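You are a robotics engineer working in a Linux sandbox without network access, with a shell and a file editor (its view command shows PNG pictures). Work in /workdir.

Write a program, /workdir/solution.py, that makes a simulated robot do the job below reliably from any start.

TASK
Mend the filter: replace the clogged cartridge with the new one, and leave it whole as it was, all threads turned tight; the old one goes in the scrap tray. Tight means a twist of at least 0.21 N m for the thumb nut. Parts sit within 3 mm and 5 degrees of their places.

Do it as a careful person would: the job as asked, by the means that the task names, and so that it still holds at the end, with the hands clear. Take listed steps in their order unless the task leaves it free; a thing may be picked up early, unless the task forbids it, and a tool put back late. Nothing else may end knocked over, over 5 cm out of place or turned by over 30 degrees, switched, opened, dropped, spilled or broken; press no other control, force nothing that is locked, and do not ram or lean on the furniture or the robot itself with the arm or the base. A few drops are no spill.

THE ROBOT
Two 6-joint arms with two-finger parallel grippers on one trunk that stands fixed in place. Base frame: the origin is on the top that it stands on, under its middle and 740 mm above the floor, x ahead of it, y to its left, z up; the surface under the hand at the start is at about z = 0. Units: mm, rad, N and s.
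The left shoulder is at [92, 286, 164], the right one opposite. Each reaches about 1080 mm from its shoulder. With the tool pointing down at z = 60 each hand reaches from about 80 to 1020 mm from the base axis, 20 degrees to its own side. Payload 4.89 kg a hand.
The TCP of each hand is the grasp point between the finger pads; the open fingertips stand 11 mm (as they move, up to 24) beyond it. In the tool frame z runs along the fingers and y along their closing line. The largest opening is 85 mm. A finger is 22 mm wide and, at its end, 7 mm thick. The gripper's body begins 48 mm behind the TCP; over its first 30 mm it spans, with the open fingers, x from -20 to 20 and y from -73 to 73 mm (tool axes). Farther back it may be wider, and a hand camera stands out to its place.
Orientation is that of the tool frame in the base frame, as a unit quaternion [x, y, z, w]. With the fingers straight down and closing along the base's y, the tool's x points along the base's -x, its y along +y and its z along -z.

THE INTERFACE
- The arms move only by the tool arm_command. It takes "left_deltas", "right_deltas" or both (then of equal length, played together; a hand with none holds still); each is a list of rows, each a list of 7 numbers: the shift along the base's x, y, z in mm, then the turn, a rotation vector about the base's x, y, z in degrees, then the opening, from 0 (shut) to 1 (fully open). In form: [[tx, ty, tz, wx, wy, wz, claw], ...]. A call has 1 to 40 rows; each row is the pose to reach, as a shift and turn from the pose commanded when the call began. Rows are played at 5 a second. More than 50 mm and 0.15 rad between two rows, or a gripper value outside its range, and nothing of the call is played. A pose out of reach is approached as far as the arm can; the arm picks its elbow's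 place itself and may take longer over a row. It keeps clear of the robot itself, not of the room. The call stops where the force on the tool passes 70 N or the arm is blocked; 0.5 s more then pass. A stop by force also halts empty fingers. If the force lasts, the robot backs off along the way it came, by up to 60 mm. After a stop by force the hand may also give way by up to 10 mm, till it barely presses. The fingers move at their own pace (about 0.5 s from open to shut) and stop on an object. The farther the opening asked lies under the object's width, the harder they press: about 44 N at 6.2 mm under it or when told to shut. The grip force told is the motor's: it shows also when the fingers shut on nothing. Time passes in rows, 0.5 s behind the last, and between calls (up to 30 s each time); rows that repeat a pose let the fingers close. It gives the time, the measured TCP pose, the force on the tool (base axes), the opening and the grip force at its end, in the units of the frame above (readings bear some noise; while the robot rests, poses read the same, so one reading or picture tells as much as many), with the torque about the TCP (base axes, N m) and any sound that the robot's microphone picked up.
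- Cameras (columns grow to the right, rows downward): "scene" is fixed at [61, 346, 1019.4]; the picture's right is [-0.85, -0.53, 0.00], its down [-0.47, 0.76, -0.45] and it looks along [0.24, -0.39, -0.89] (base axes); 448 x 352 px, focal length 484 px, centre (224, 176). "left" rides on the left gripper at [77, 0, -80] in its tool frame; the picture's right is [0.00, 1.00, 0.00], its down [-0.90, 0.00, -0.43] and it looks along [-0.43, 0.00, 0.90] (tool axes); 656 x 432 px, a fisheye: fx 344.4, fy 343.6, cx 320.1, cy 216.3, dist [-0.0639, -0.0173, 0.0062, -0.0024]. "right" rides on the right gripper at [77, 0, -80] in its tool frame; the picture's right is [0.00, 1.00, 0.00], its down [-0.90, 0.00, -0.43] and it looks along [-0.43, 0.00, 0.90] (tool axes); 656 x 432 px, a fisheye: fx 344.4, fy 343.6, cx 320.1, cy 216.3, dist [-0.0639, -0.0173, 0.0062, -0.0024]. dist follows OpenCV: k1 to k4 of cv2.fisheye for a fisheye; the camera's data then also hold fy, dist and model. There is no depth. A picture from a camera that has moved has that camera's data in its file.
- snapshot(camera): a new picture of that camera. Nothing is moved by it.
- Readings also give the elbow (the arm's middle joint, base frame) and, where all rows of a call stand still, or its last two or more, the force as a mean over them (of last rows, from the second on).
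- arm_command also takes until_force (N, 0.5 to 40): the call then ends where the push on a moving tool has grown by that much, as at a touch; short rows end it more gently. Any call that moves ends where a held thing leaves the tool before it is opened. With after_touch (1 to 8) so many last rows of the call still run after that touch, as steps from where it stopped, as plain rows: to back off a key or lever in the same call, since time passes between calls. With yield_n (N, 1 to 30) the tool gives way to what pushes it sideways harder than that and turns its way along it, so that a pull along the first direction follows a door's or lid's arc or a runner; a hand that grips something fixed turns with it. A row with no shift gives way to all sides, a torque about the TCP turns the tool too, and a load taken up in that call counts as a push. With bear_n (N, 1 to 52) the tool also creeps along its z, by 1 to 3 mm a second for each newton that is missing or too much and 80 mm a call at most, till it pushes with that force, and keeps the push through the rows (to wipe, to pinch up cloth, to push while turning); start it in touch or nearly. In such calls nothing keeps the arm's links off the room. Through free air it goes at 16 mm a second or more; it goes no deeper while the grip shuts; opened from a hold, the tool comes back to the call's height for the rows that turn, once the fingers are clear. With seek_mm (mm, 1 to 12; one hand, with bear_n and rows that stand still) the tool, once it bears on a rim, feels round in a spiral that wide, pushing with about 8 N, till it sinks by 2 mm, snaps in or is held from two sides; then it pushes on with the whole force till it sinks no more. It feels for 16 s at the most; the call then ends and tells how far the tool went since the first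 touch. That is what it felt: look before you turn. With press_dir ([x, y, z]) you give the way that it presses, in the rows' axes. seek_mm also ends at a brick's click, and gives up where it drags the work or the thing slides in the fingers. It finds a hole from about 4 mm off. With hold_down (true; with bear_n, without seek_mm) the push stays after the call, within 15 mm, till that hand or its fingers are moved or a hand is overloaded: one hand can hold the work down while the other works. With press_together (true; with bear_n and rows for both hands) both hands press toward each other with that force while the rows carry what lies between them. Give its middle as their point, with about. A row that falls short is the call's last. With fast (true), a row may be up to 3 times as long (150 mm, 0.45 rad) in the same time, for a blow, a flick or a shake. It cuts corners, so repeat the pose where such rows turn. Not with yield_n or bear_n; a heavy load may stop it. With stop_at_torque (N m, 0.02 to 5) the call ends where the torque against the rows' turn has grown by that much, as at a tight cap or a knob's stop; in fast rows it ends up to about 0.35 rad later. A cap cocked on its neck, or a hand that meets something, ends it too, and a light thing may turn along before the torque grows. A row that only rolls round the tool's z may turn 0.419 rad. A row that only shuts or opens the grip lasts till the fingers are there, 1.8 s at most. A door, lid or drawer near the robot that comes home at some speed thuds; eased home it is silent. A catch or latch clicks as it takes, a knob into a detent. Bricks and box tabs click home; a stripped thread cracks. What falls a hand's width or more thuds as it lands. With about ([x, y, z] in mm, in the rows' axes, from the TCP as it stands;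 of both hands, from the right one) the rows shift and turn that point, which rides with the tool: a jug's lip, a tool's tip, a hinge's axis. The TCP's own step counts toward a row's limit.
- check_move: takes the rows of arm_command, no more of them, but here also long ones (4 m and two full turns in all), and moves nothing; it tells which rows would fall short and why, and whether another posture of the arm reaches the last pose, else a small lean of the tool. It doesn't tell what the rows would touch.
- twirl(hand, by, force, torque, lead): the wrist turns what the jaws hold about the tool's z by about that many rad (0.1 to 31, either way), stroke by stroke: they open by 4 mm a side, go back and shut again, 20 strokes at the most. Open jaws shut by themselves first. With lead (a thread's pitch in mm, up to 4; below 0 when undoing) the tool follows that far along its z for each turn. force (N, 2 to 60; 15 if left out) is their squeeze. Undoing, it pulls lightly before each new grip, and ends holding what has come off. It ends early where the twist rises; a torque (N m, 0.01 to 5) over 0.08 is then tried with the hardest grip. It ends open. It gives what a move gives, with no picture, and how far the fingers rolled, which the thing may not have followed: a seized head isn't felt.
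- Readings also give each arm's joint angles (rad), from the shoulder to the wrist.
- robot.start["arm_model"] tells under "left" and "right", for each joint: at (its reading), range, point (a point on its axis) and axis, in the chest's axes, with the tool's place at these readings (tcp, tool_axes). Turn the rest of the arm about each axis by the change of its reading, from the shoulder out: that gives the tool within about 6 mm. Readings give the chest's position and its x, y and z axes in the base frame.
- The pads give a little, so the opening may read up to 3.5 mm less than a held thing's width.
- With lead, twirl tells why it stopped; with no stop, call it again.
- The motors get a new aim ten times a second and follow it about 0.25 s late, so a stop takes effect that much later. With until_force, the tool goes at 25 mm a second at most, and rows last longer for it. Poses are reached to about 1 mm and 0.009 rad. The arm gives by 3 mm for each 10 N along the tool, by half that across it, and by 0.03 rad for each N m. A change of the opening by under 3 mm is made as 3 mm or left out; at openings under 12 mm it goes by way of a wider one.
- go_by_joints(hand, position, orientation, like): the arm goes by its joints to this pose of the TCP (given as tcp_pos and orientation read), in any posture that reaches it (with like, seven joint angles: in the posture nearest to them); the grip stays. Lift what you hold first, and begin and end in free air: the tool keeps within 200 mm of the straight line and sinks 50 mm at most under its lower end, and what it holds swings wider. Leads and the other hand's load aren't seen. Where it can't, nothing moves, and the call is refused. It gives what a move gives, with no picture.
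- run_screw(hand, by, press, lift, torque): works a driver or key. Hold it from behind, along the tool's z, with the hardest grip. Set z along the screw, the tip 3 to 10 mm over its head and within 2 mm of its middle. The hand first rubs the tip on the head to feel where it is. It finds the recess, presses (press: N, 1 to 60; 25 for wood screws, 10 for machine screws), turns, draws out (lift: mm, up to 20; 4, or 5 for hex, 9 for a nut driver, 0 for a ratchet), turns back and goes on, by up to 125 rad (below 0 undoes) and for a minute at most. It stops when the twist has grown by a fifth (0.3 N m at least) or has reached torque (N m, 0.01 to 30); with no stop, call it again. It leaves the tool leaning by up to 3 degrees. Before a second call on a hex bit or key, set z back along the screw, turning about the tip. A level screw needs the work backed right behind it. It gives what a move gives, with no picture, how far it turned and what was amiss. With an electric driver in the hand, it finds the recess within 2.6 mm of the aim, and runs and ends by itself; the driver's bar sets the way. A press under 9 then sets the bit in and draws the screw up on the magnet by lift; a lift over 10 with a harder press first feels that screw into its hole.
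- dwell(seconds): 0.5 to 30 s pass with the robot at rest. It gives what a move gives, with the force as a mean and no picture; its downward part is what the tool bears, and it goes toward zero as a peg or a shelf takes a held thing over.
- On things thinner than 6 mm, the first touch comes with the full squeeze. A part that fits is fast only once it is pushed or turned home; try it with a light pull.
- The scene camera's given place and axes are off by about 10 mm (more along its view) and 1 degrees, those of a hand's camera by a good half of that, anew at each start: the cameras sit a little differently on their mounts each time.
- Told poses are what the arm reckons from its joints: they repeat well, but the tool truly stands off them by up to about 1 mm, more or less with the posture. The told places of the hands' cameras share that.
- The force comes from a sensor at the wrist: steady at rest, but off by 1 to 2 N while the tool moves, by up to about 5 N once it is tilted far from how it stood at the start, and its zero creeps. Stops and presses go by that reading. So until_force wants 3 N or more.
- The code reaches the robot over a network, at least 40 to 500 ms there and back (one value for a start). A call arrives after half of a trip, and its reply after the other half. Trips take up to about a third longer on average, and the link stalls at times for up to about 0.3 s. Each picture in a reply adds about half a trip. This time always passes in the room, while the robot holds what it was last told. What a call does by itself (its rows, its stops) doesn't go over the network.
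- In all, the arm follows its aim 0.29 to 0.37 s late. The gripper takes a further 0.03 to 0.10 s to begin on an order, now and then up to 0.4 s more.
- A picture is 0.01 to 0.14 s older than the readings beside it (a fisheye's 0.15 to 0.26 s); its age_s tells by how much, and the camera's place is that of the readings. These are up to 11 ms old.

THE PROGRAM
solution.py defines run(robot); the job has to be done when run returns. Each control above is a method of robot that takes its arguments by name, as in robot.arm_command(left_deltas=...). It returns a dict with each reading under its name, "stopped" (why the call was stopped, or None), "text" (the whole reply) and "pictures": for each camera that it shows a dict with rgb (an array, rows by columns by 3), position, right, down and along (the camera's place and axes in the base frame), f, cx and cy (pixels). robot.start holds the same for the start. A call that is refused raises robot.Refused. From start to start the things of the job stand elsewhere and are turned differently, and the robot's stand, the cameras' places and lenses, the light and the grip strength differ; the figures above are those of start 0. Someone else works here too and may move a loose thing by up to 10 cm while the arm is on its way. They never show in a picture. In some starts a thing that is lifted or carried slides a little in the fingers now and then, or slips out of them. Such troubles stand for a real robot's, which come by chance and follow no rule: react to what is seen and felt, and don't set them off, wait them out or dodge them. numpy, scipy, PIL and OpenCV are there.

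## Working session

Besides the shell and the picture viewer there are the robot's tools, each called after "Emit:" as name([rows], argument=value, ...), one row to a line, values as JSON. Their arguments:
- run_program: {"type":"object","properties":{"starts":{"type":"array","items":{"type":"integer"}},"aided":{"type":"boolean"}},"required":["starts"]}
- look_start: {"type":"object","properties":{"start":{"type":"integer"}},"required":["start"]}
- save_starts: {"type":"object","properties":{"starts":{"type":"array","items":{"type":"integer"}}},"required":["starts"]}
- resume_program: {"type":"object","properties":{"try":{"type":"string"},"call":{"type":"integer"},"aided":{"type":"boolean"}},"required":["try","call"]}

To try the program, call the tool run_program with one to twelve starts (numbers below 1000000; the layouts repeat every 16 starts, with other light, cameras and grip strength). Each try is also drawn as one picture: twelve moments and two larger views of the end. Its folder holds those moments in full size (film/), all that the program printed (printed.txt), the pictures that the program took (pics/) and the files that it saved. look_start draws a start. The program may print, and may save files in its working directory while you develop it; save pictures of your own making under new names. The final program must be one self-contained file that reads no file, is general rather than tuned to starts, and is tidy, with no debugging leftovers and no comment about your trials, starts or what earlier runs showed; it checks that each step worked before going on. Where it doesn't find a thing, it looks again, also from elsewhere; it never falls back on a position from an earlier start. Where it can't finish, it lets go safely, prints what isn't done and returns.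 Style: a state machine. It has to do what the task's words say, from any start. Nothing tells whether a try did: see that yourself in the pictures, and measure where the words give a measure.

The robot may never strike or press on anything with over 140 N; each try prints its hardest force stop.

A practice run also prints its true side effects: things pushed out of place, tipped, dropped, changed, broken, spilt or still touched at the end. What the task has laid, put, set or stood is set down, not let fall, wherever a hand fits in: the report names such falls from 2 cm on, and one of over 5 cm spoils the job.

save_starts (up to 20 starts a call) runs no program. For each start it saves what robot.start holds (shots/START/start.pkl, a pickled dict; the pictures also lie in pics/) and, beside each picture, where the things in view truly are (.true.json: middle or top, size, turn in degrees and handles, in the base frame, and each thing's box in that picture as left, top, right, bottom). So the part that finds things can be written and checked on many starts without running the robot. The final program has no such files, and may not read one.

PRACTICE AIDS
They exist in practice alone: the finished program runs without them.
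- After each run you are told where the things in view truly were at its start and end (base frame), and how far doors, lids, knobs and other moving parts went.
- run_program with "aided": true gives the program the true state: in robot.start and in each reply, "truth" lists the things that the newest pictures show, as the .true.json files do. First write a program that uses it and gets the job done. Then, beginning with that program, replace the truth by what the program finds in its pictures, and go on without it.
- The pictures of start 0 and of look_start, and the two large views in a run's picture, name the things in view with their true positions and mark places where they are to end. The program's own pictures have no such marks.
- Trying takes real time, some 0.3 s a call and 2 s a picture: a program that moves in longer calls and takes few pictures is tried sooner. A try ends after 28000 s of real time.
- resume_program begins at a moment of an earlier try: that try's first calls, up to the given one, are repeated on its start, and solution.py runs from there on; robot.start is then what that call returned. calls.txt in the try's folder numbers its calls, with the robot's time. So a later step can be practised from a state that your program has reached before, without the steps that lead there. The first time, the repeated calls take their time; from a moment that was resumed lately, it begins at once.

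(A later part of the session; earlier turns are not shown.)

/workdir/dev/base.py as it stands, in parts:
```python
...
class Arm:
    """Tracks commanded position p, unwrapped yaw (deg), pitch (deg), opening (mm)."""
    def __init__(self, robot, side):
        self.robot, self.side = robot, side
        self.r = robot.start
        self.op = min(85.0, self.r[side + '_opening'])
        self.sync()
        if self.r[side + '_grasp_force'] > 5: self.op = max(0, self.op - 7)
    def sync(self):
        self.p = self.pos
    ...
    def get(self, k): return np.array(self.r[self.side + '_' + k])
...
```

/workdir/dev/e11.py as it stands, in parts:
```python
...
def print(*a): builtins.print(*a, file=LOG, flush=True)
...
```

View /workdir/pics/v.png

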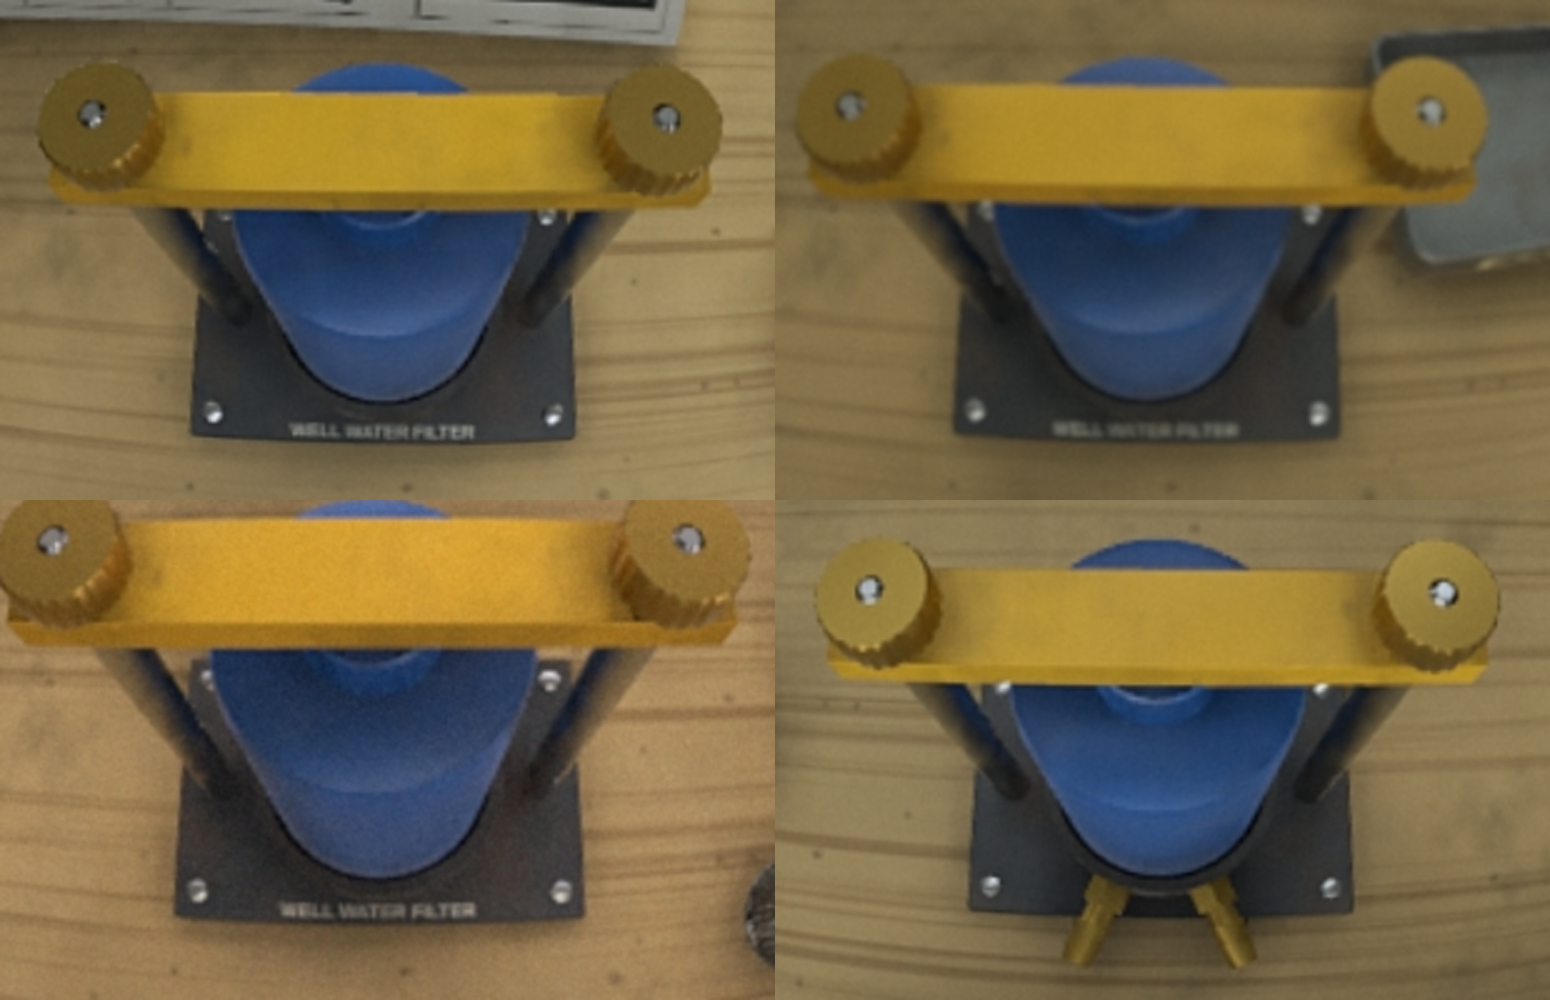

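```bash
cd /workdir && cat > dev/vis.py <<'E'
import numpy as np, cv2
from scipy.spatial.transform import Rotation as Rot

def unit(v): return v / np.maximum(np.linalg.norm(v, axis=-1, keepdims=True), 1e-9)
def turn(deg): return Rot.from_euler('z', deg, degrees=True).as_matrix()
def spin(deg): return Rot.from_rotvec(deg, degrees=True).as_matrix()
def sample(image, uv):
    flat = uv.reshape(-1, 2).astype(np.float32)
    n = len(flat)
    flat = np.resize(flat, (-(-n // 1024), 1024, 2))
    out = cv2.remap(image, flat, None, cv2.INTER_LINEAR, borderMode=cv2.BORDER_CONSTANT)
    return out.reshape(-1, *image.shape[2:])[:n].reshape(*uv.shape[:-1], *image.shape[2:])

class View:
    def __init__(self, pic, tcp, axes, opening, mount):
        self.pic, self.mount = pic, np.array(mount, float)
        self.tcp, self.axes, self.opening = tcp, axes, opening
        self.told = Rot.from_matrix(np.column_stack([pic['right'], pic['down'], pic['along']])).as_matrix()
        self.rgb = pic['rgb'].astype(np.float32) / 255
        self.lab = cv2.GaussianBlur(cv2.cvtColor(self.rgb, cv2.COLOR_RGB2Lab), (0, 0), 0.8)
        self.clear = self.unhidden()
    def eye(self, mount=None):
        m = self.mount if mount is None else mount
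        return self.pic['position'] + self.told @ m[:3]
    def project(self, points, mount=None):
        m, c = self.mount if mount is None else mount, self.pic
        q = (points - self.eye(m)) @ (self.told @ spin(m[3:6]))
        r = np.maximum(np.hypot(q[..., 0], q[..., 1]), 1e-6)
        a = np.minimum(np.arctan2(r, q[..., 2]), 1.4)
        k, s = c['dist'], a * a
        s = a * (1 + s * (k[0] + s * (k[1] + s * (k[2] + s * k[3])))) / r * (1 + m[6] / 100)
        return np.stack([c['cx'] + c['f'] * q[..., 0] * s, c['cy'] + c['fy'] * q[..., 1] * s], -1)
    def unhidden(self):
        h, w = self.rgb.shape[:2]
        clear = np.zeros((h, w), np.uint8)
        cv2.circle(clear, (int(self.pic['cx']), int(self.pic['cy'])), 322, 1, -1)
        clear[:3] = clear[-3:] = 0
        half, tip = self.opening / 2, fingertip(self.opening)
        for s in (-1, 1):
            for piece in ([(half - .5, tip + 1), (half + 14, tip + 1), (half + 22, tip - 42), (half - .5, tip - 42)],
                          [(half - 2, tip - 40), (half + 26, tip - 36), (75, -62), (60, -90), (5, -90)]):
                depth = 13 if piece[0][1] > 0 else 21
                corners = np.array([(x, s * y, z) for y, z in piece for x in (-depth, depth)])
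                uv = self.project(self.tcp + corners @ self.axes.T)
                cv2.fillConvexPoly(clear, cv2.convexHull(np.round(uv).astype(np.int32)), 0)
        return clear.astype(np.float32)

def fingertip(opening): return float(np.interp(opening, [20, 28, 40, 52, 70, 85], [24.4, 24, 22.9, 20.9, 16.5, 11.4]))

class Shape:
    """drums: (y, radius, low, high); boxes: (half x, half y, low, high); rings: (y, radius, z)"""
    def __init__(self, drums=(), boxes=(), rings=()):
        self.drums, self.boxes, self.rings = drums, boxes, rings
    def inside(self, p):
        hit = np.zeros(p.shape[:-1], bool)
        x, y, z = p[..., 0], p[..., 1], p[..., 2]
        for c, r, lo, hi in self.drums: hit |= (x * x + (y - c) ** 2 < (r - .1) ** 2) & (z > lo + .1) & (z < hi - .1)
        for a, b, lo, hi in self.boxes: hit |= (abs(x) < a - .1) & (abs(y) < b - .1) & (z > lo + .1) & (z < hi - .1)
        return hit
    def edges(self, eye, step=2.0, ids=False):
        P, T, I = [], [], []
        def ring(c, r, z, tag):
            a = np.linspace(0, 2 * np.pi, max(16, int(2 * np.pi * r / step)), endpoint=False)
            P.append(np.column_stack([r * np.cos(a), c + r * np.sin(a), z + 0 * a])); T.append(np.column_stack([-np.sin(a), np.cos(a), 0 * a])); I.extend([tag] * len(a))
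        def line(a, b, tag):
            a, b = np.array(a, float), np.array(b, float)
            n = max(1, int(np.linalg.norm(b - a) / step))
            P.append(a + np.outer((np.arange(n) + .5) / n, b - a)); T.append(np.tile(unit(b - a), (n, 1))); I.extend([tag] * n)
        for k, (c, r, lo, hi) in enumerate(self.drums):
            ring(c, r, lo, f'd{k}lo'); ring(c, r, hi, f'd{k}hi')
            d = np.hypot(eye[0], eye[1] - c)
            if d > r:
                for s in (-1, 1):
                    a = np.arctan2(eye[1] - c, eye[0]) + s * np.arccos(r / d)
                    x, y = r * np.cos(a), c + r * np.sin(a)
                    line((x, y, lo), (x, y, hi), f'd{k}side')
        for k, (c, r, z) in enumerate(self.rings): ring(c, r, z, f'r{k}')
        for k, (a, b, lo, hi) in enumerate(self.boxes):
            for z, tag in ((lo, 'lo'), (hi, 'hi')):
                for s in (-1, 1):
                    line((s * a, -b, z), (s * a, b, z), f'b{k}{tag}x'); line((-a, s * b, z), (a, s * b, z), f'b{k}{tag}y')
        P, T = np.vstack(P), np.vstack(T)
        ray = P[:, None] + unit(eye - P)[:, None] * np.geomspace(.5, 220, 48)[:, None]
        seen = ~self.inside(ray).any(1)
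        if ids: return P[seen], T[seen], np.array(I)[seen]
        return P[seen], T[seen]

def match(view, points, tangents, reach):
    """offset along the normal of the best edge near each point"""
    uv = view.project(points)
    along = unit(view.project(points + .5 * tangents) - uv)
    normal = along[:, ::-1] * [1, -1]
    steps = np.arange(-reach - 1.5, reach + 1.6, .5)
    spots = uv[:, None, None] + steps[:, None, None] * normal[:, None, None] + np.array([-1.5, 0, 1.5])[:, None] * along[:, None, None]
    profile = sample(view.lab, spots).mean(2)
    slope = np.linalg.norm(profile[:, 2:] - profile[:, :-2], axis=2)
    slope *= sample(view.clear, spots[:, 1:-1, 1]) > .99
    steps = steps[1:-1]
    mid = slope[:, 1:-1]
    peak = (mid > slope[:, :-2]) & (mid >= slope[:, 2:]) & (slope[:, :-2] > 0) & (slope[:, 2:] > 0)
    merit = peak * mid / (mid + 4) * np.exp(-.5 * (steps[1:-1] / reach) ** 2)
    k = merit.argmax(1) + 1
    rows = np.arange(len(k))
    a, b, c = slope[rows, k - 1], slope[rows, k], slope[rows, k + 1]
    offset = steps[k] + .25 * np.clip((a - c) / np.minimum(a - 2 * b + c, -1e-6), -1, 1)
    weight = (merit.max(1) > 0) * b * b / (b * b + 2.5 ** 2)
    shown = sample(view.clear, uv) > .99
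    return uv + offset[:, None] * normal, normal, weight * shown, shown, offset

def fit(views, shape, place, axes, free, mount_free=(0,) * 7, reaches=(8, 6, 4, 3, 2, 2)):
    sigma = np.array([*free, *mount_free], float)
    used = np.flatnonzero(sigma)
    mount0 = views[0].mount.copy()
    state = np.zeros(len(sigma))
    def pose(s): return place + axes @ s[:3], axes @ spin(s[3:6])
    for reach in reaches:
        p, R = pose(state)
        found = []
        for v in views:
            v.mount = mount0 + state[6:]
            P, T = shape.edges((v.eye() - p) @ R)
            found.append((v, P) + match(v, p + P @ R.T, T @ R.T, reach))
        def residual(s):
            p, R = pose(s)
            return np.concatenate([((v.project(p + P @ R.T, mount0 + s[6:]) - uv) * n).sum(1) for v, P, uv, n, *_ in found])
        weight = np.concatenate([f[4] for f in found])
        shown = np.concatenate([f[5] for f in found])
        r = residual(state)
        J = np.column_stack([(residual(state + .05 * np.eye(len(state))[i]) - r) / .05 for i in used])
        delta = np.zeros(len(used))
        for _ in range(4):
            w = weight / (1 + ((r + J @ delta) / (reach / 3)) ** 2) ** 2
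            H = J.T @ (w[:, None] * J) + np.diag(4 / sigma[used] ** 2)
            delta = -np.linalg.solve(H, J.T @ (w * r) + 4 * state[used] / sigma[used] ** 2)
        state[used] += delta
    r = residual(state)
    for v in views: v.mount = mount0 + state[6:]
    quality = (weight * np.exp(-.5 * (r / .8) ** 2)).sum() / max(shown.sum(), 1)
    return (*pose(state), quality, state)
E
cat > dev/data.py <<'E'
import pickle, glob, numpy as np, cv2
from vis import *
def load(f, mount=np.zeros(7)):
    d = pickle.load(open(f, 'rb'))
    v = View(d['pic'], np.array(d['pos']), Rot.from_quat(d['quat']).as_matrix(), d['opening'], mount)
    v.truth = d['truth']; v.name = '/'.join(f.split('/')[-2:])
    return v
def files(s, pat): return sorted(glob.glob(f'/workdir/runs/01[23]_start{s}/shot*{pat}*.pkl'))
STARTS = [f'012_start{s}' for s in range(1, 7)] + [f'013_start{s}' for s in range(6, 16)]
def ffiles(s, pat): return sorted(glob.glob(f'/workdir/runs/{s}/shot*{pat}*.pkl'))
def tr(v, name, near=None):
    t = [t for t in v.truth if name in t['name'] and 'centre' in t]
    if near is not None: t.sort(key=lambda t: np.linalg.norm(np.array(t['centre']) - near))
    return t[0] if t else None
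def draw(v, shape=None, p=None, R=None, scale=2, crop=True, mask=False, pad=15):
    im = np.ascontiguousarray((v.rgb[:, :, ::-1] * 255).astype(np.uint8))
    if mask: im[v.clear < .5] = im[v.clear < .5] // 2 + np.array([0, 60, 0], np.uint8)
    im = cv2.resize(im, None, fx=scale, fy=scale, interpolation=cv2.INTER_CUBIC)
    if shape is not None:
        P, T = shape.edges((v.eye() - p) @ R)
        uv = (v.project(p + P @ R.T) + .5) * scale - .5
        for u in uv: cv2.circle(im, (int(round(u[0])), int(round(u[1]))), 1, (0, 255, 0), -1 if scale > 2 else 0)
        if crop:
            lo = np.maximum(uv.min(0) - pad * scale, 0).astype(int); hi = (uv.max(0) + pad * scale).astype(int)
            im = im[lo[1]:hi[1], lo[0]:hi[0]]
    return np.ascontiguousarray(im[::-1, ::-1])
def sheet(out, ims, cols, size=None):
    if size: ims = [cv2.resize(i, None, fx=min(size[0] / i.shape[1], size[1] / i.shape[0]), fy=min(size[0] / i.shape[1], size[1] / i.shape[0]), interpolation=cv2.INTER_AREA) for i in ims]
    h = max(i.shape[0] for i in ims); w = max(i.shape[1] for i in ims)
    ims = [np.pad(i, ((0, h - i.shape[0]), (0, w - i.shape[1]), (0, 0))) for i in ims]
    while len(ims) % cols: ims.append(np.zeros_like(ims[0]))
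    cv2.imwrite(out, np.vstack([np.hstack(ims[i:i + cols]) for i in range(0, len(ims), cols)]))
E
cat > dev/t1.py <<'E'
from data import *
import time
F = Shape(drums=[(62, 14, 185, 197.5), (-62, 14, 185, 197.5), (0, 39, 24, 152)], boxes=[(12, 76, 173, 185), (50, 75, 0, 8)], rings=[(62, 3, 197.5), (-62, 3, 197.5)])
ims = []
for s in STARTS:
    vs = [load(f) for f in ffiles(s, 'calib')]
    c = np.array([*tr(vs[0], 'bell')['centre'][:2], 0.])
    t = time.time()
    p, R, q, st = fit(vs, F, c, np.eye(3), (5, 5, 0, 0, 0, 1), (6, 6, 10, 1, 1, 1, 0), reaches=(24, 18, 14, 10, 8, 6, 4, 3, 2, 2))
    print(s, round(q, 2), st.round(2), round(time.time() - t, 1))
    if s in ('013_start9',): ims += [draw(v, F, p, R, 3) for v in vs]
sheet('/workdir/pics/v.png', ims, 2)
E
cd dev && python3 t1.py
```

```text
012_start1 0.49 [ 1.39 -0.43  0.    0.    0.    0.07 -2.86 -3.5   7.1   0.21  0.18  0.18
  0.  ] 0.4
012_start2 0.52 [ 0.19  0.49  0.    0.    0.   -0.06 -0.38 -7.95 -4.5  -1.89  0.52  0.35
  0.  ] 0.4
012_start3 0.52 [ -0.78   0.46   0.     0.     0.    -0.08   2.01  -4.11 -10.17  -1.81
   0.56  -0.07   0.  ] 0.4
012_start4 0.48 [ 0.6   0.37  0.    0.    0.   -0.33 -3.14 -6.61 -3.44 -1.45  0.7   0.2
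  0.  ] 0.4
012_start5 0.47 [-0.57 -0.57  0.    0.    0.   -0.21  0.98  2.52  0.74 -2.37  1.28  0.42
  0.  ] 0.4
012_start6 0.51 [ -0.32   0.12   0.     0.     0.    -0.19   1.7  -11.41  -3.81  -1.51
   0.54   0.18   0.  ] 0.4
013_start6 0.53 [ -0.35   0.11   0.     0.     0.    -0.15   1.57 -11.36  -3.9   -1.55
   0.61   0.1    0.  ] 0.3
013_start7 0.53 [-0.04 -0.32  0.    0.    0.   -0.28 -2.72 -0.01 -1.17 -0.22  0.3   0.01
  0.  ] 0.3
013_start8 0.51 [-0.23  0.7   0.    0.    0.    0.12  2.77 -5.53 -8.07 -1.37  0.55  0.32
  0.  ] 0.3
013_start9 0.55 [ 0.04 -0.84  0.    0.    0.   -0.38 -5.41 -1.28 -6.68 -1.79  1.07  0.43
  0.  ] 0.3
013_start10 0.55 [  1.     0.86   0.     0.     0.    -0.57 -11.63  -4.89  -7.7   -1.62
   1.2    0.49   0.  ] 0.3
013_start11 0.49 [ 0.02  0.25  0.    0.    0.    0.05  2.61 -0.5  -0.74  0.13  0.46  0.14
  0.  ] 0.3
013_start12 0.47 [ 0.33 -0.78  0.    0.    0.    0.12  3.56 -1.32 -2.89  0.21 -0.05 -0.09
  0.  ] 0.3
013_start13 0.52 [  0.36  -0.3    0.     0.     0.    -0.13  -6.18 -15.26  12.99  -1.5
   0.86   0.36   0.  ] 0.3
013_start14 0.48 [-0.18 -0.47  0.    0.    0.   -0.34 -4.45  2.17 -4.92 -0.33 -0.26 -0.28
  0.  ] 0.3
013_start15 0.51 [ 0.57  0.1   0.    0.    0.    0.18 -1.46 -1.21  2.72 -0.41  0.14  0.33
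  0.  ] 0.3
```

View /workdir/pics/v.png

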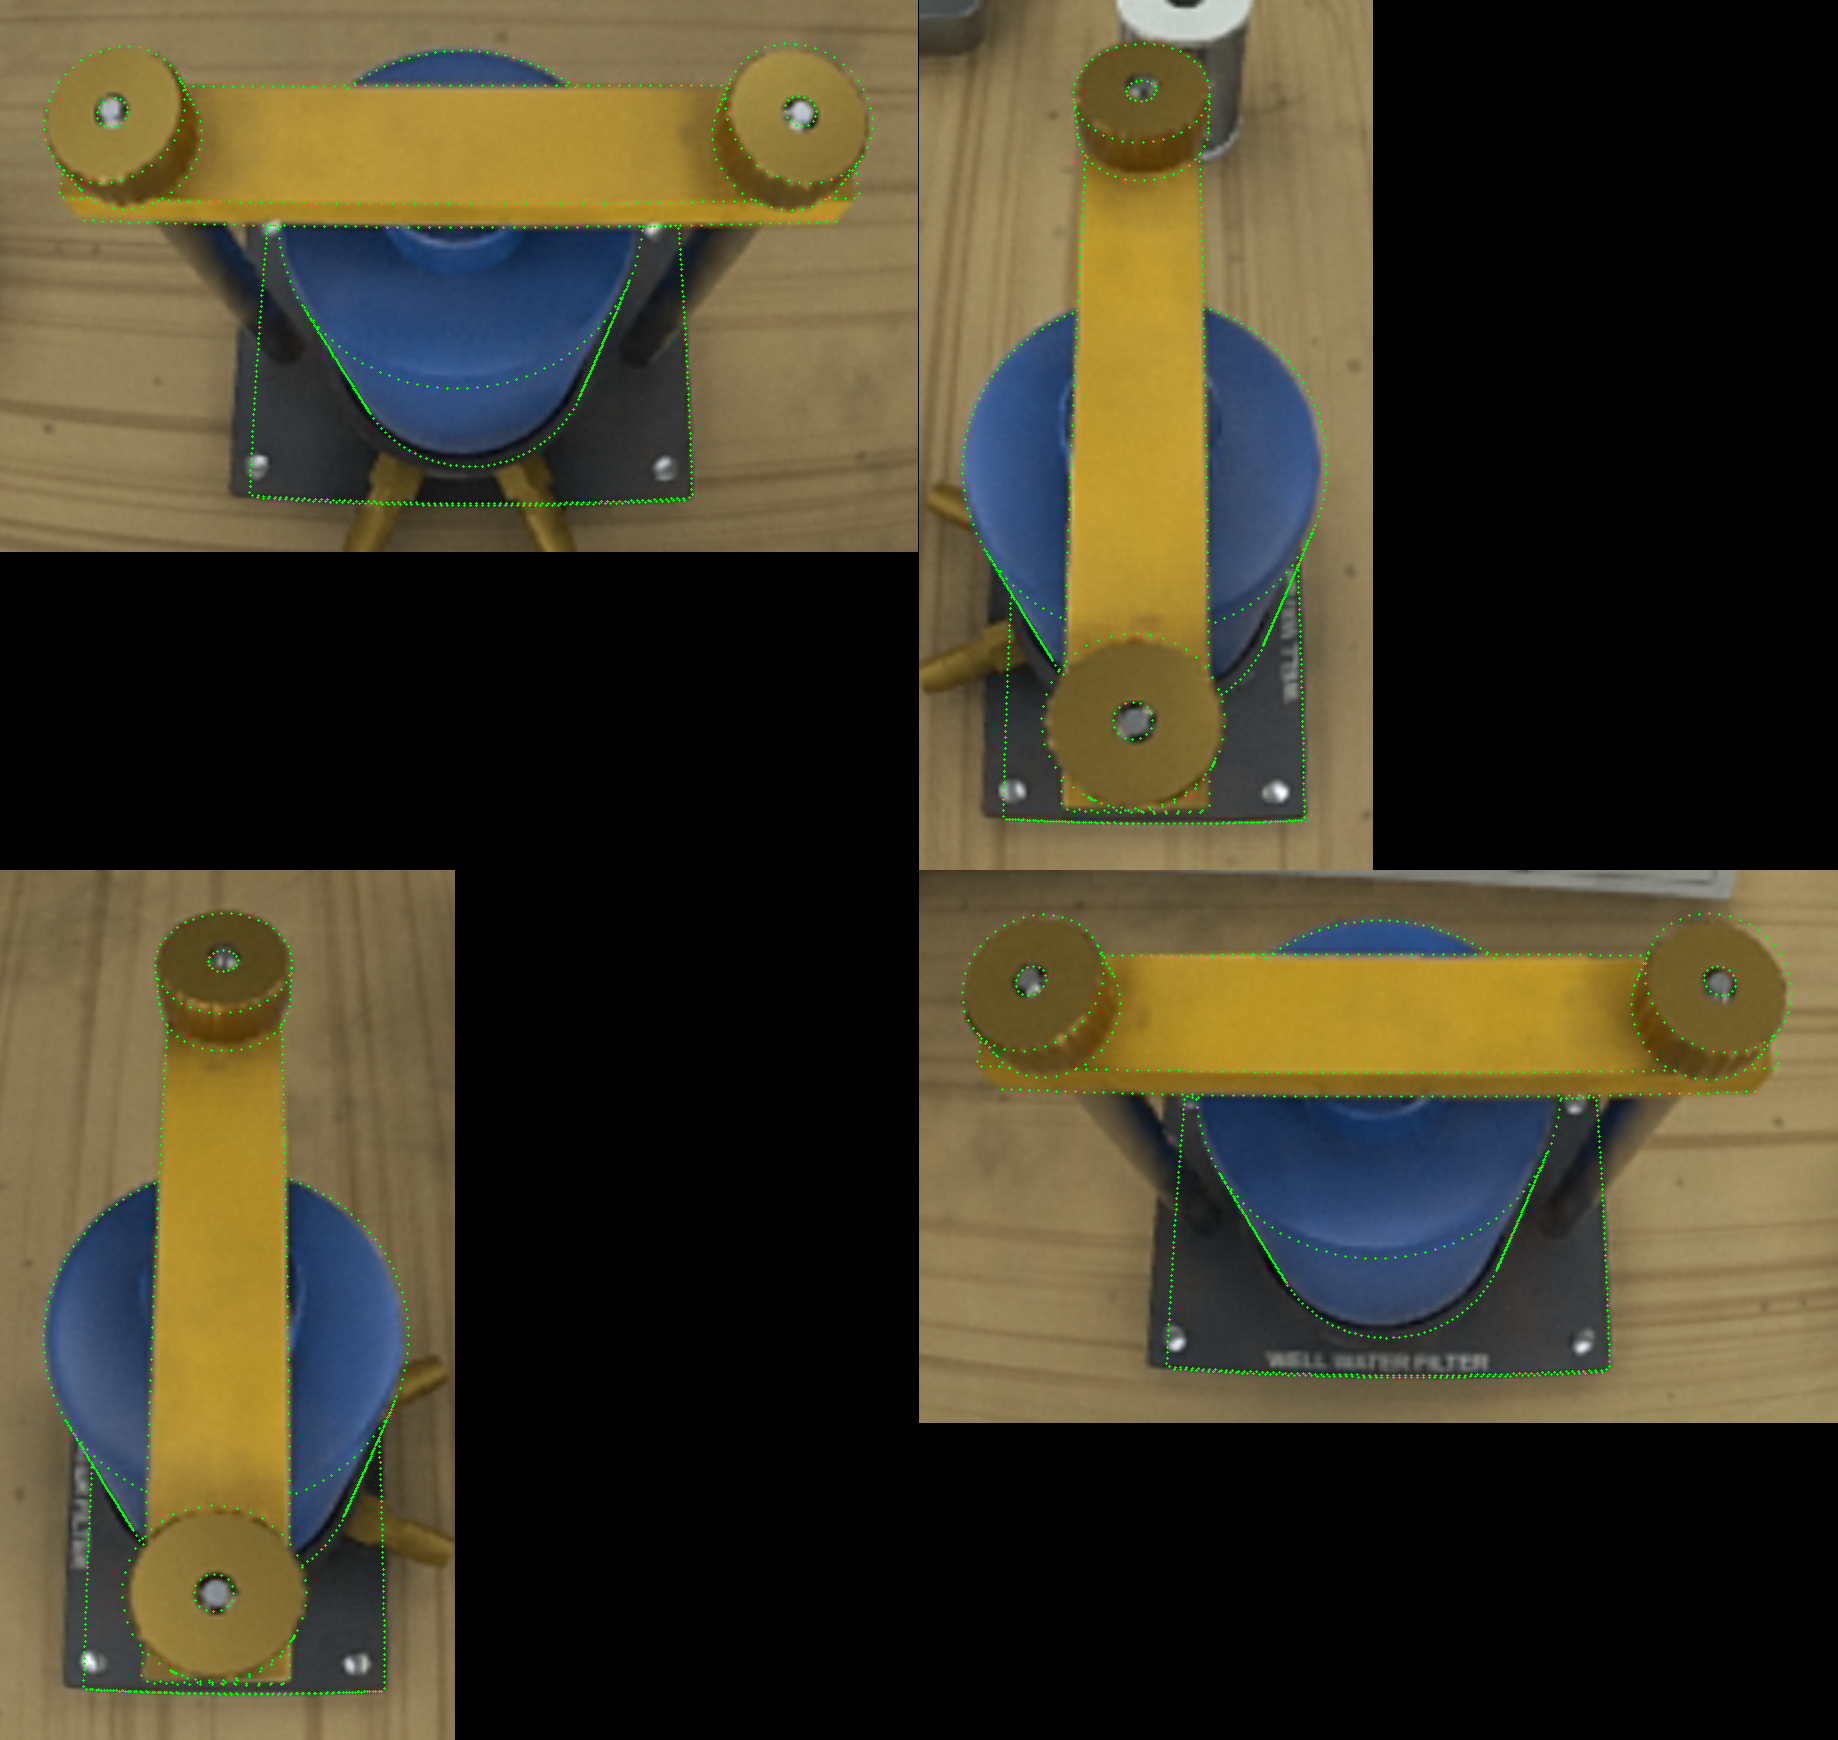

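```bash
cd /workdir/dev && cat > dims.py <<'E'
from data import *
import vis
def raw_edges(shape, ref, eye, step=2.0):
    P, T = [], []
    def ring(c, r, z, r0):
        a = np.linspace(0, 2 * np.pi, max(16, int(2 * np.pi * r0 / step)), endpoint=False)
        P.append(np.column_stack([r * np.cos(a), c + r * np.sin(a), z + 0 * a])); T.append(np.column_stack([-np.sin(a), np.cos(a), 0 * a]))
    def line(a, b, L):
        a, b = np.array(a, float), np.array(b, float); n = max(1, int(L / step))
        P.append(a + np.outer((np.arange(n) + .5) / n, b - a)); T.append(np.tile(unit(b - a), (n, 1)))
    for (c, r, lo, hi), (c0, r0, lo0, hi0) in zip(shape.drums, ref.drums):
        ring(c, r, lo, r0); ring(c, r, hi, r0)
        d = np.hypot(eye[0], eye[1] - c)
        if np.hypot(eye[0], eye[1] - c0) > r0 + 1:
            for s in (-1, 1):
                a = np.arctan2(eye[1] - c, eye[0]) + s * np.arccos(r / d)
                x, y = r * np.cos(a), c + r * np.sin(a); line((x, y, lo), (x, y, hi), (hi0 - lo0) / 2)
    for (c, r, z), (_, r0, _) in zip(shape.rings, ref.rings): ring(c, r, z, r0)
    for (a, b, lo, hi), (a0, b0, _, _) in zip(shape.boxes, ref.boxes):
        for z in (lo, hi):
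            for s in (-1, 1): line((s * a, -b, z), (s * a, b, z), 2 * b0); line((-a, s * b, z), (a, s * b, z), 2 * a0)
    return np.vstack(P), np.vstack(T)
def joint(groups, make, d0, dsig, free, mfree, reaches=(4, 3, 2, 2, 2)):
    """groups: list of dict(views, p, R)."""
    names = list(d0); d = np.array([d0[k] for k in names], float); ds = np.array([dsig.get(k, 3) for k in names], float); dstart = d.copy()
    mk = lambda d: make(**dict(zip(names, d)))
    sigma = np.array([*free, *mfree], float); used = np.flatnonzero(sigma)
    for g in groups: g['s'] = np.zeros(13); g['m0'] = g['views'][0].mount.copy()
    for reach in reaches:
        ref = mk(d); HH = np.diag(4 / ds ** 2); gg = 4 * (d - dstart) / ds ** 2; back = []; qs = []
        for g in groups:
            pose = lambda s: (g['p'] + g['R'] @ s[:3], g['R'] @ spin(s[3:6]))
            p, R = pose(g['s']); found = []
            for v in g['views']:
                v.mount = g['m0'] + g['s'][6:]; eye = (v.eye() - p) @ R
                P, T = raw_edges(ref, ref, eye)
                seen = ~ref.inside(P[:, None] + unit(eye - P)[:, None] * np.geomspace(.5, 220, 48)[:, None]).any(1)
                found.append((v, eye, seen) + match(v, p + P[seen] @ R.T, T[seen] @ R.T, reach))
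            def res(s, d):
                p, R = pose(s); sh = mk(d)
                return np.concatenate([((v.project(p + raw_edges(sh, ref, eye)[0][seen] @ R.T, g['m0'] + s[6:]) - uv) * n).sum(1) for v, eye, seen, uv, n, *_ in found])
            r = res(g['s'], d); w0 = np.concatenate([f[5] for f in found]); w = w0 / (1 + (r / (reach / 2.5)) ** 2) ** 2
            qs.append((w0 * np.exp(-.5 * (r / .8) ** 2)).sum() / max(1, sum(f[6].sum() for f in found)))
            A = np.column_stack([(res(g['s'] + .05 * np.eye(13)[i], d) - r) / .05 for i in used])
            B = np.column_stack([(res(g['s'], d + .05 * np.eye(len(d))[i]) - r) / .05 for i in range(len(d))])
            Haa = A.T @ (w[:, None] * A) + np.diag(4 / sigma[used] ** 2); Hab = A.T @ (w[:, None] * B); ga = A.T @ (w * r) + 4 * g['s'][used] / sigma[used] ** 2
            Hi = np.linalg.inv(Haa); HH += B.T @ (w[:, None] * B) - Hab.T @ Hi @ Hab; gg += B.T @ (w * r) - Hab.T @ Hi @ ga; back.append((Hi, Hab, ga))
        dd = -np.linalg.solve(HH, gg); d += dd
        for g, (Hi, Hab, ga) in zip(groups, back): g['s'][used] -= Hi @ (ga + Hab @ dd)
        print(reach, round(np.mean(qs), 3), {k: round(float(x), 2) for k, x in zip(names, d)})
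    for g in groups:
        for v in g['views']: v.mount = g['m0'] + g['s'][6:]
        g['pf'], g['Rf'] = g['p'] + g['R'] @ g['s'][:3], g['R'] @ spin(g['s'][3:6])
    return mk(d)
E
cat > t2.py <<'E'
from dims import *
np.set_printoptions(suppress=True, linewidth=200)
def make(nr, nz, hr, hz, br, bz, bz0, yx, yy, ylo, yhi, px, py, pz, span):
    return Shape(drums=[(span, nr, yhi, nz), (-span, nr, yhi, nz), (0, br, bz0, bz)], boxes=[(yx, yy, ylo, yhi), (px, py, 0, pz)], rings=[(span, hr, hz), (-span, hr, hz)])
d0 = dict(nr=13.5, nz=197.5, hr=3, hz=197.5, br=38, bz=152, bz0=30, yx=12, yy=76, ylo=173, yhi=185, px=55, py=80, pz=8, span=62)
G = []
for s in STARTS:
    vs = [load(f) for f in ffiles(s, 'calib')]
    c = np.array([*tr(vs[0], 'bell')['centre'][:2], 0.])
    p, R, q, st = fit(vs, make(**d0), c, np.eye(3), (5, 5, 0, 0, 0, 1), (6, 6, 10, 1, 1, 1, 0), reaches=(24, 18, 14, 10, 8, 6, 4))
    G.append(dict(views=vs, p=c, R=np.eye(3), name=s))
sh = joint(G, make, d0, dict(yhi=.01, span=.01), (1, 1, 0, 0, 0, .3), (6, 6, 10, 1, 1, 1, 0), reaches=(5, 4, 4, 3, 3, 2, 2, 2))
for g in G: print(g['name'], g['s'][[0, 1, 5]].round(2), g['views'][0].mount.round(2))
g = G[9]
sheet('/workdir/pics/v.png', [draw(v, sh, g['pf'], g['Rf'], 3) for v in g['views']][::3] + [draw(v, sh, g['pf'], g['Rf'], 2) for v in g['views']][1:3], 2)
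E
time python3 t2.py
```

```text
5 0.464 {'nr': 13.49, 'nz': 197.24, 'hr': 2.92, 'hz': 197.28, 'br': 38.49, 'bz': 151.07, 'bz0': 28.08, 'yx': 11.95, 'yy': 75.87, 'ylo': 173.11, 'yhi': 185.0, 'px': 54.43, 'py': 79.16, 'pz': 8.2, 'span': 62.0}
4 0.652 {'nr': 13.49, 'nz': 197.17, 'hr': 2.93, 'hz': 197.16, 'br': 38.79, 'bz': 150.23, 'bz0': 28.26, 'yx': 11.94, 'yy': 75.83, 'ylo': 173.07, 'yhi': 185.0, 'px': 54.6, 'py': 79.34, 'pz': 6.36, 'span': 62.0}
4 0.683 {'nr': 13.49, 'nz': 197.15, 'hr': 2.94, 'hz': 197.12, 'br': 38.9, 'bz': 149.89, 'bz0': 28.17, 'yx': 11.94, 'yy': 75.82, 'ylo': 173.07, 'yhi': 185.0, 'px': 54.7, 'py': 79.48, 'pz': 5.44, 'span': 62.0}
3 0.691 {'nr': 13.48, 'nz': 197.11, 'hr': 2.94, 'hz': 197.13, 'br': 38.92, 'bz': 149.78, 'bz0': 27.98, 'yx': 11.94, 'yy': 75.8, 'ylo': 173.08, 'yhi': 185.0, 'px': 54.76, 'py': 79.54, 'pz': 5.11, 'span': 62.0}
3 0.692 {'nr': 13.48, 'nz': 197.1, 'hr': 2.94, 'hz': 197.14, 'br': 38.93, 'bz': 149.74, 'bz0': 27.91, 'yx': 11.94, 'yy': 75.79, 'ylo': 173.08, 'yhi': 185.0, 'px': 54.78, 'py': 79.56, 'pz': 5.01, 'span': 62.0}
2 0.695 {'nr': 13.47, 'nz': 197.08, 'hr': 2.94, 'hz': 197.15, 'br': 38.93, 'bz': 149.75, 'bz0': 27.9, 'yx': 11.95, 'yy': 75.77, 'ylo': 173.1, 'yhi': 185.0, 'px': 54.79, 'py': 79.56, 'pz': 4.97, 'span': 62.0}
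2 0.695 {'nr': 13.47, 'nz': 197.07, 'hr': 2.94, 'hz': 197.15, 'br': 38.93, 'bz': 149.75, 'bz0': 27.89, 'yx': 11.95, 'yy': 75.76, 'ylo': 173.11, 'yhi': 185.0, 'px': 54.79, 'py': 79.56, 'pz': 4.96, 'span': 62.0}
2 0.695 {'nr': 13.46, 'nz': 197.06, 'hr': 2.94, 'hz': 197.16, 'br': 38.93, 'bz': 149.75, 'bz0': 27.87, 'yx': 11.95, 'yy': 75.75, 'ylo': 173.12, 'yhi': 185.0, 'px': 54.79, 'py': 79.56, 'pz': 4.94, 'span': 62.0}
012_start1 [ 1.41 -0.41  0.02] [-2.76 -3.21  8.27  0.33  0.16  0.2   0.  ]
012_start2 [0.15 0.46 0.02] [ 2.11 -3.01 -4.9  -0.43 -0.25 -0.    0.  ]
012_start3 [-0.89  0.44 -0.02] [  4.44   1.26 -10.18  -0.28  -0.16  -0.44   0.  ]
012_start4 [ 0.57  0.32 -0.02] [-1.1  -1.44 -3.33  0.08  0.07 -0.34  0.  ]
012_start5 [-0.63 -0.65  0.01] [ 3.28  7.41  1.18 -0.88  0.58 -0.05  0.  ]
012_start6 [-0.36  0.1  -0.01] [ 3.33 -6.08 -3.38  0.07  0.03 -0.24  0.  ]
013_start6 [-0.33  0.08 -0.01] [ 3.41 -5.94 -3.26  0.07  0.04 -0.24  0.  ]
013_start7 [-0.06 -0.31 -0.03] [-3.02  0.03  0.14 -0.18  0.4  -0.2   0.  ]
013_start8 [-0.28  0.71  0.01] [ 5.29 -0.08 -7.42  0.23 -0.22  0.21  0.  ]
013_start9 [ 0.03 -0.87 -0.04] [-2.56  3.95 -6.52 -0.25  0.23 -0.24  0.  ]
013_start10 [ 0.99  0.85 -0.04] [-9.02  0.38 -8.11 -0.12  0.41 -0.38  0.  ]
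013_start11 [-0.01  0.27 -0.  ] [2.71 0.13 0.2  0.35 0.42 0.21 0.  ]
013_start12 [ 0.32 -0.8   0.01] [ 3.8  -1.36 -2.19  0.21 -0.13  0.04  0.  ]
013_start13 [ 0.36 -0.32  0.02] [ -3.76 -10.53  12.94   0.05   0.02   0.02   0.  ]
013_start14 [-0.2  -0.53 -0.02] [-4.84  2.34 -4.03 -0.25 -0.14 -0.53  0.  ]
013_start15 [0.56 0.06 0.03] [-0.5   0.92  4.23  0.3  -0.15  0.42  0.  ]
real	0m15.759s
user	0m15.590s
sys	0m0.692s
```

View /workdir/pics/v.png

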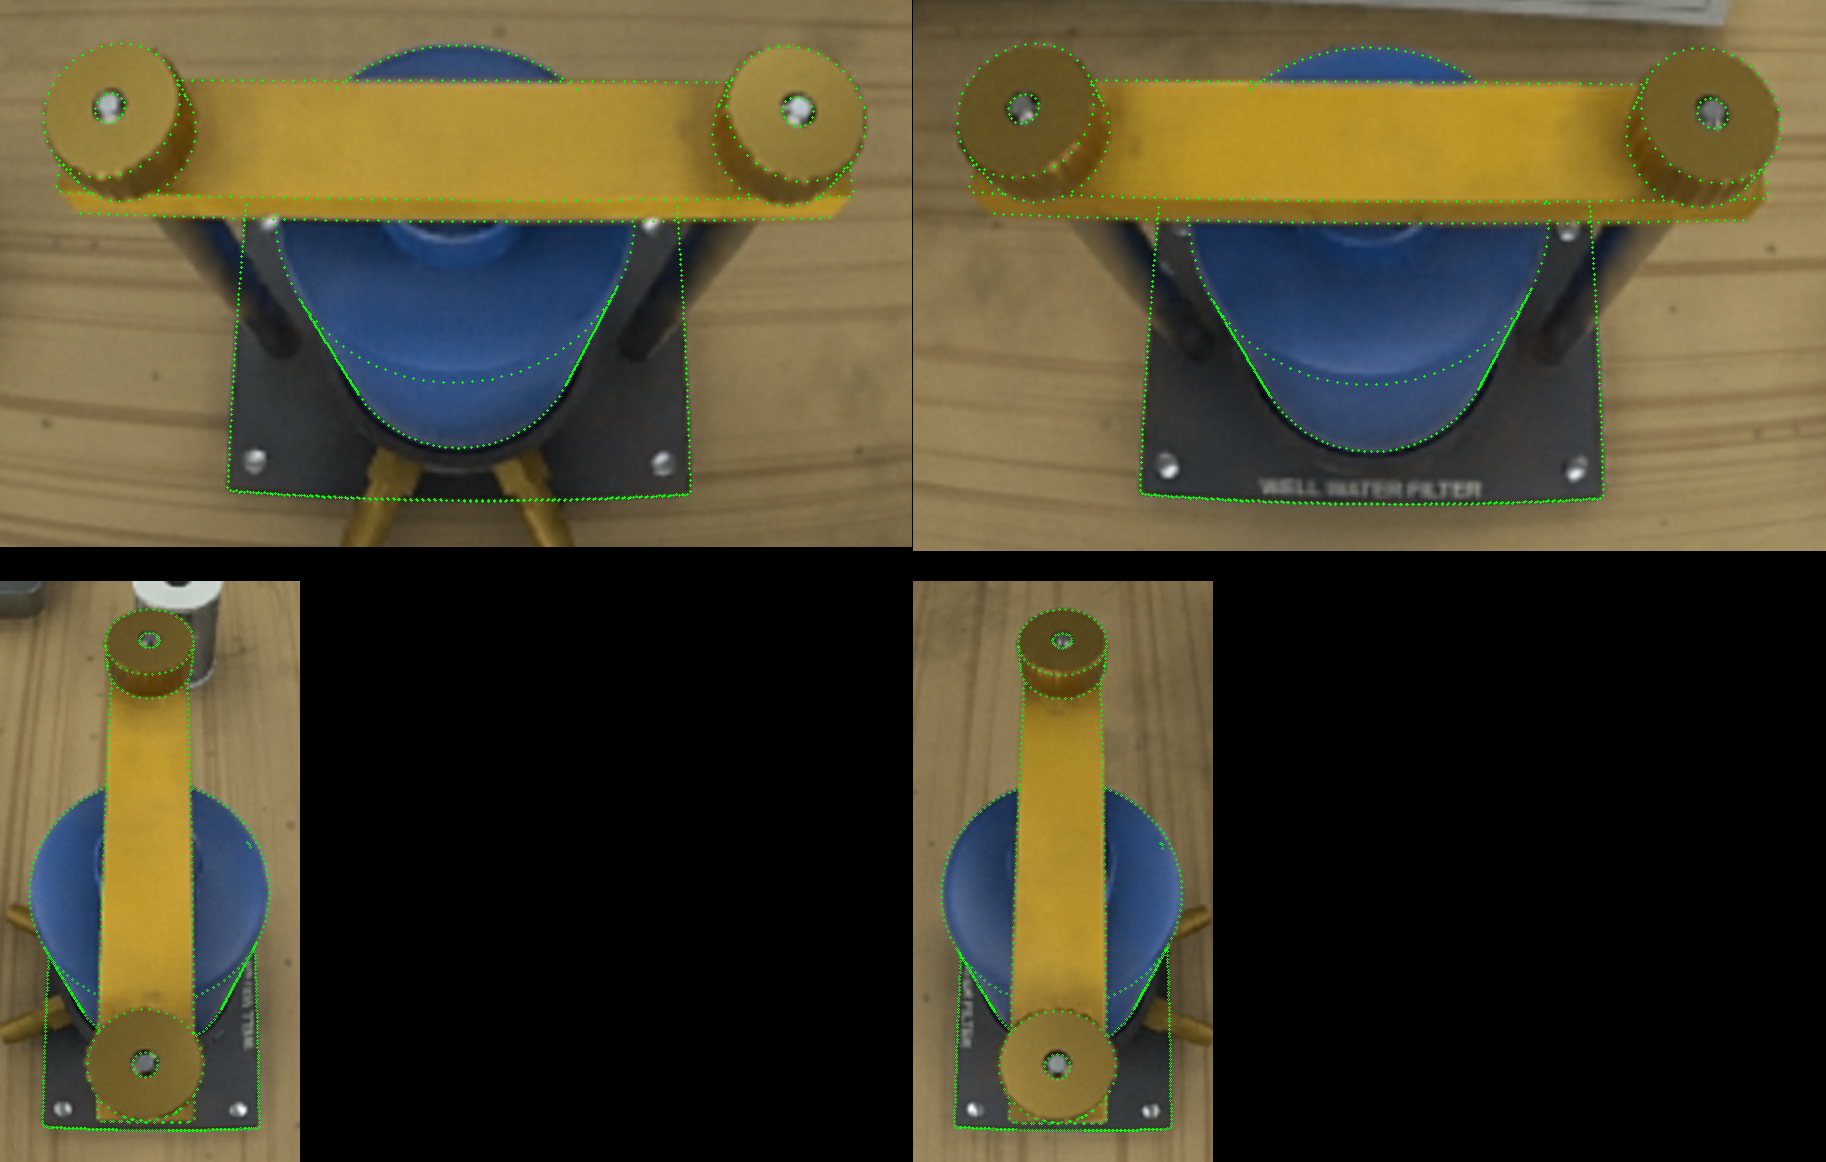

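```bash
cd /workdir/dev && cat > t3.py <<'E'
from dims import *
np.set_printoptions(suppress=True, linewidth=200)
F = Shape(drums=[(62, 13.5, 185, 197.1), (-62, 13.5, 185, 197.1), (0, 39, 28, 149.8)], boxes=[(12, 75.8, 173, 185), (54.8, 79.6, 0, 5)], rings=[(62, 2.95, 197.1), (-62, 2.95, 197.1)])
M = {}
for s in STARTS:
    vs = [load(f) for f in ffiles(s, 'calib')]
    c = np.array([*tr(vs[0], 'bell')['centre'][:2], 0.])
    p, R, q, st = fit(vs, F, c, np.eye(3), (5, 5, 0, 0, 0, 1), (6, 6, 10, 1, 1, 1, 0), reaches=(24, 18, 14, 10, 8, 6, 4, 3, 2, 2))
    m = vs[0].mount.copy(); M[s] = (m, p, R)
    sv = [load(f, m) for f in ffiles(s, 'survey')]
    e = [fit([v], F, p, R, (5, 5, 0, 0, 0, 0)) for v in sv]
    print(s, round(q, 2), st[[0, 1, 5]].round(2), m.round(2), [(x[3][:2].round(1).tolist(), round(float(x[2]), 2)) for x in e])
    p2, R2, q2, st2 = fit(vs + sv, F, p, R, (5, 5, 0, 0, 0, 1), (6, 6, 10, 1, 1, 1, 2), reaches=(4, 3, 2, 2))
    print('     +f', round(q2, 2), st2.round(2))
pickle.dump(M, open('mounts.pkl', 'wb'))
sheet('/workdir/pics/v.png', [draw(load(f, M[s][0]), scale=1, mask=True) for s, k in (('013_start9', 'survey'), ('013_start13', 'hover_bell'), ('013_start10', 'held_screen'), ('013_start13', 'held_new'), ('013_start13', 'lost'), ('013_start14', 'held_nut')) for f in ffiles(s, k)[:1]], 3)
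E
time python3 t3.py
```

```text
012_start1 0.69 [ 1.43 -0.43  0.09] [-2.87 -3.28  8.03  0.31  0.19  0.13  0.  ] [([1.2, 1.1], 0.74), ([0.0, -0.3], 0.71), ([-0.2, -0.6], 0.72), ([0.2, -0.5], 0.75)]
     +f 0.69 [ 0.02 -0.04  0.    0.    0.   -0.08  0.11 -0.12  1.18 -0.03 -0.03  0.07 -0.48]
012_start2 0.73 [0.14 0.46 0.13] [ 1.97 -3.15 -5.16 -0.46 -0.2  -0.1   0.  ] [([0.6, 0.8], 0.77), ([0.3, -0.4], 0.69), ([0.0, -0.4], 0.71), ([-0.3, -0.5], 0.74)]
     +f 0.71 [ 0.02 -0.05  0.    0.    0.   -0.1   0.04 -0.06  0.36 -0.01 -0.02  0.1  -0.14]
012_start3 0.68 [-0.89  0.45 -0.07] [  4.51   1.15 -10.45  -0.3   -0.18  -0.39   0.  ] [([-0.7, 1.2], 0.74), ([-0.1, -0.4], 0.75), ([-0.1, -0.9], 0.72), ([1.0, -0.1], 0.75)]
     +f 0.69 [ 0.01 -0.01  0.    0.    0.    0.21 -0.37 -0.32  0.33 -0.09  0.11 -0.18 -0.24]
012_start4 0.68 [ 0.57  0.32 -0.19] [-0.87 -1.56 -3.56  0.05 -0.01 -0.19  0.  ] [([-0.3, 0.9], 0.72), ([-0.2, -0.3], 0.69), ([0.8, -0.6], 0.67), ([1.1, -0.1], 0.71)]
     +f 0.68 [ 0.02 -0.01  0.    0.    0.    0.2  -0.3  -0.04  0.79 -0.01  0.1  -0.19 -0.29]
012_start5 0.65 [-0.63 -0.66 -0.01] [ 3.3   7.37  0.98 -0.9   0.57 -0.04  0.  ] [([0.2, 0.3], 0.7), ([-0.3, -0.4], 0.63), ([-0.1, -0.6], 0.62), ([0.3, -0.2], 0.69)]
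     +f 0.65 [ 0.   -0.03  0.    0.    0.    0.03 -0.13 -0.28  0.78 -0.08  0.04 -0.03 -0.32]
012_start6 0.72 [-0.36  0.09 -0.06] [ 3.41 -6.18 -3.57  0.04  0.01 -0.19  0.  ] [([0.1, 0.9], 0.78), ([0.2, -0.0], 0.76), ([0.5, -0.4], 0.72), ([0.3, -0.4], 0.76)]
     +f 0.73 [ 0.03 -0.02  0.    0.    0.    0.07  0.02  0.01  0.42  0.01  0.   -0.04 -0.16]
013_start6 0.73 [-0.32  0.07 -0.11] [ 3.53 -6.07 -3.47  0.04  0.   -0.17  0.  ] [([0.1, 1.1], 0.77), ([-0.2, -0.3], 0.74), ([0.5, 0.0], 0.76)]
     +f 0.73 [ 0.01  0.03  0.    0.    0.    0.07  0.04 -0.25  0.72 -0.07 -0.01 -0.06 -0.37]
013_start7 0.73 [-0.06 -0.3  -0.28] [-2.66 -0.15 -0.19 -0.22  0.29  0.03  0.  ] [([-0.8, 1.1], 0.76), ([0.8, -0.6], 0.72), ([1.3, -0.1], 0.76)]
     +f 0.73 [ 0.02  0.    0.    0.    0.    0.29 -0.32 -0.02  0.27 -0.01  0.11 -0.27 -0.14]
013_start8 0.68 [-0.29  0.7   0.22] [ 5.01 -0.23 -7.76  0.2  -0.13  0.02  0.  ] [([0.9, 0.6], 0.73), ([-0.4, -0.1], 0.68), ([-0.8, -0.4], 0.72)]
     +f 0.69 [ 0.01 -0.    0.    0.    0.   -0.2   0.42 -0.13  0.29 -0.04 -0.12  0.18 -0.16]
013_start9 0.74 [ 0.03 -0.87 -0.29] [-2.25  3.83 -6.84 -0.28  0.12 -0.01  0.  ] [([-0.7, 2.1], 0.77), ([0.9, -1.4], 0.71), ([1.6, -0.2], 0.77)]
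     +f 0.71 [ 0.03  0.01  0.    0.    0.    0.34 -0.4  -0.17  0.88 -0.05  0.14 -0.31 -0.4 ]
013_start10 0.73 [ 1.01  0.85 -0.47] [-8.44  0.21 -8.39 -0.15  0.23 -0.    0.  ] [([-2.0, 2.0], 0.77), ([0.9, -1.1], 0.7), ([2.3, 0.3], 0.77)]
     +f 0.72 [-0.02  0.03  0.    0.    0.    0.59 -0.67 -0.26  0.41 -0.1   0.21 -0.53 -0.29]
013_start11 0.68 [-0.02  0.26  0.01] [ 2.69  0.09 -0.02  0.34  0.43  0.17  0.  ] [([0.7, 0.1], 0.7), ([-0.7, -0.9], 0.67), ([-0.6, -1.0], 0.74)]
     +f 0.69 [ 0.   -0.05  0.    0.    0.   -0.11 -0.01 -0.46  0.48 -0.13 -0.01  0.17 -0.29]
013_start12 0.69 [ 0.33 -0.81  0.14] [ 3.63 -1.52 -2.47  0.18 -0.07 -0.07  0.  ] [([1.1, 0.6], 0.75), ([-1.0, -0.0], 0.68), ([-0.5, -0.6], 0.72)]
     +f 0.7 [ 0.01  0.02  0.    0.    0.   -0.21  0.32 -0.29  0.9  -0.09 -0.1   0.2  -0.43]
013_start13 0.71 [ 0.35 -0.3  -0.  ] [ -3.73 -10.66  12.74   0.03   0.     0.04   0.  ] [([-0.1, 0.6], 0.76), ([-0.0, -0.3], 0.72), ([0.2, -0.4], 0.76)]
     +f 0.72 [ 0.   -0.01  0.    0.    0.    0.04 -0.07 -0.17  0.27 -0.05  0.02 -0.04 -0.16]
013_start14 0.65 [-0.19 -0.51 -0.3 ] [-4.45  2.26 -4.16 -0.27 -0.26 -0.28  0.  ] [([-0.7, 1.0], 0.67), ([0.5, -1.8], 0.63), ([1.6, -0.5], 0.68)]
     +f 0.65 [-0.   -0.01  0.    0.    0.    0.3  -0.36 -0.43  0.91 -0.14  0.12 -0.25 -0.5 ]
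013_start15 0.73 [0.56 0.06 0.25] [-0.81  0.82  4.01  0.27 -0.05  0.21  0.  ] [([1.0, -0.0], 0.74), ([-0.9, -0.2], 0.7), ([-1.3, -0.4], 0.75)]
     +f 0.72 [ 0.02 -0.01  0.    0.    0.   -0.27  0.36  0.01  0.06  0.   -0.12  0.27 -0.07]
real	0m11.839s
user	0m12.169s
sys	0m0.236s
```

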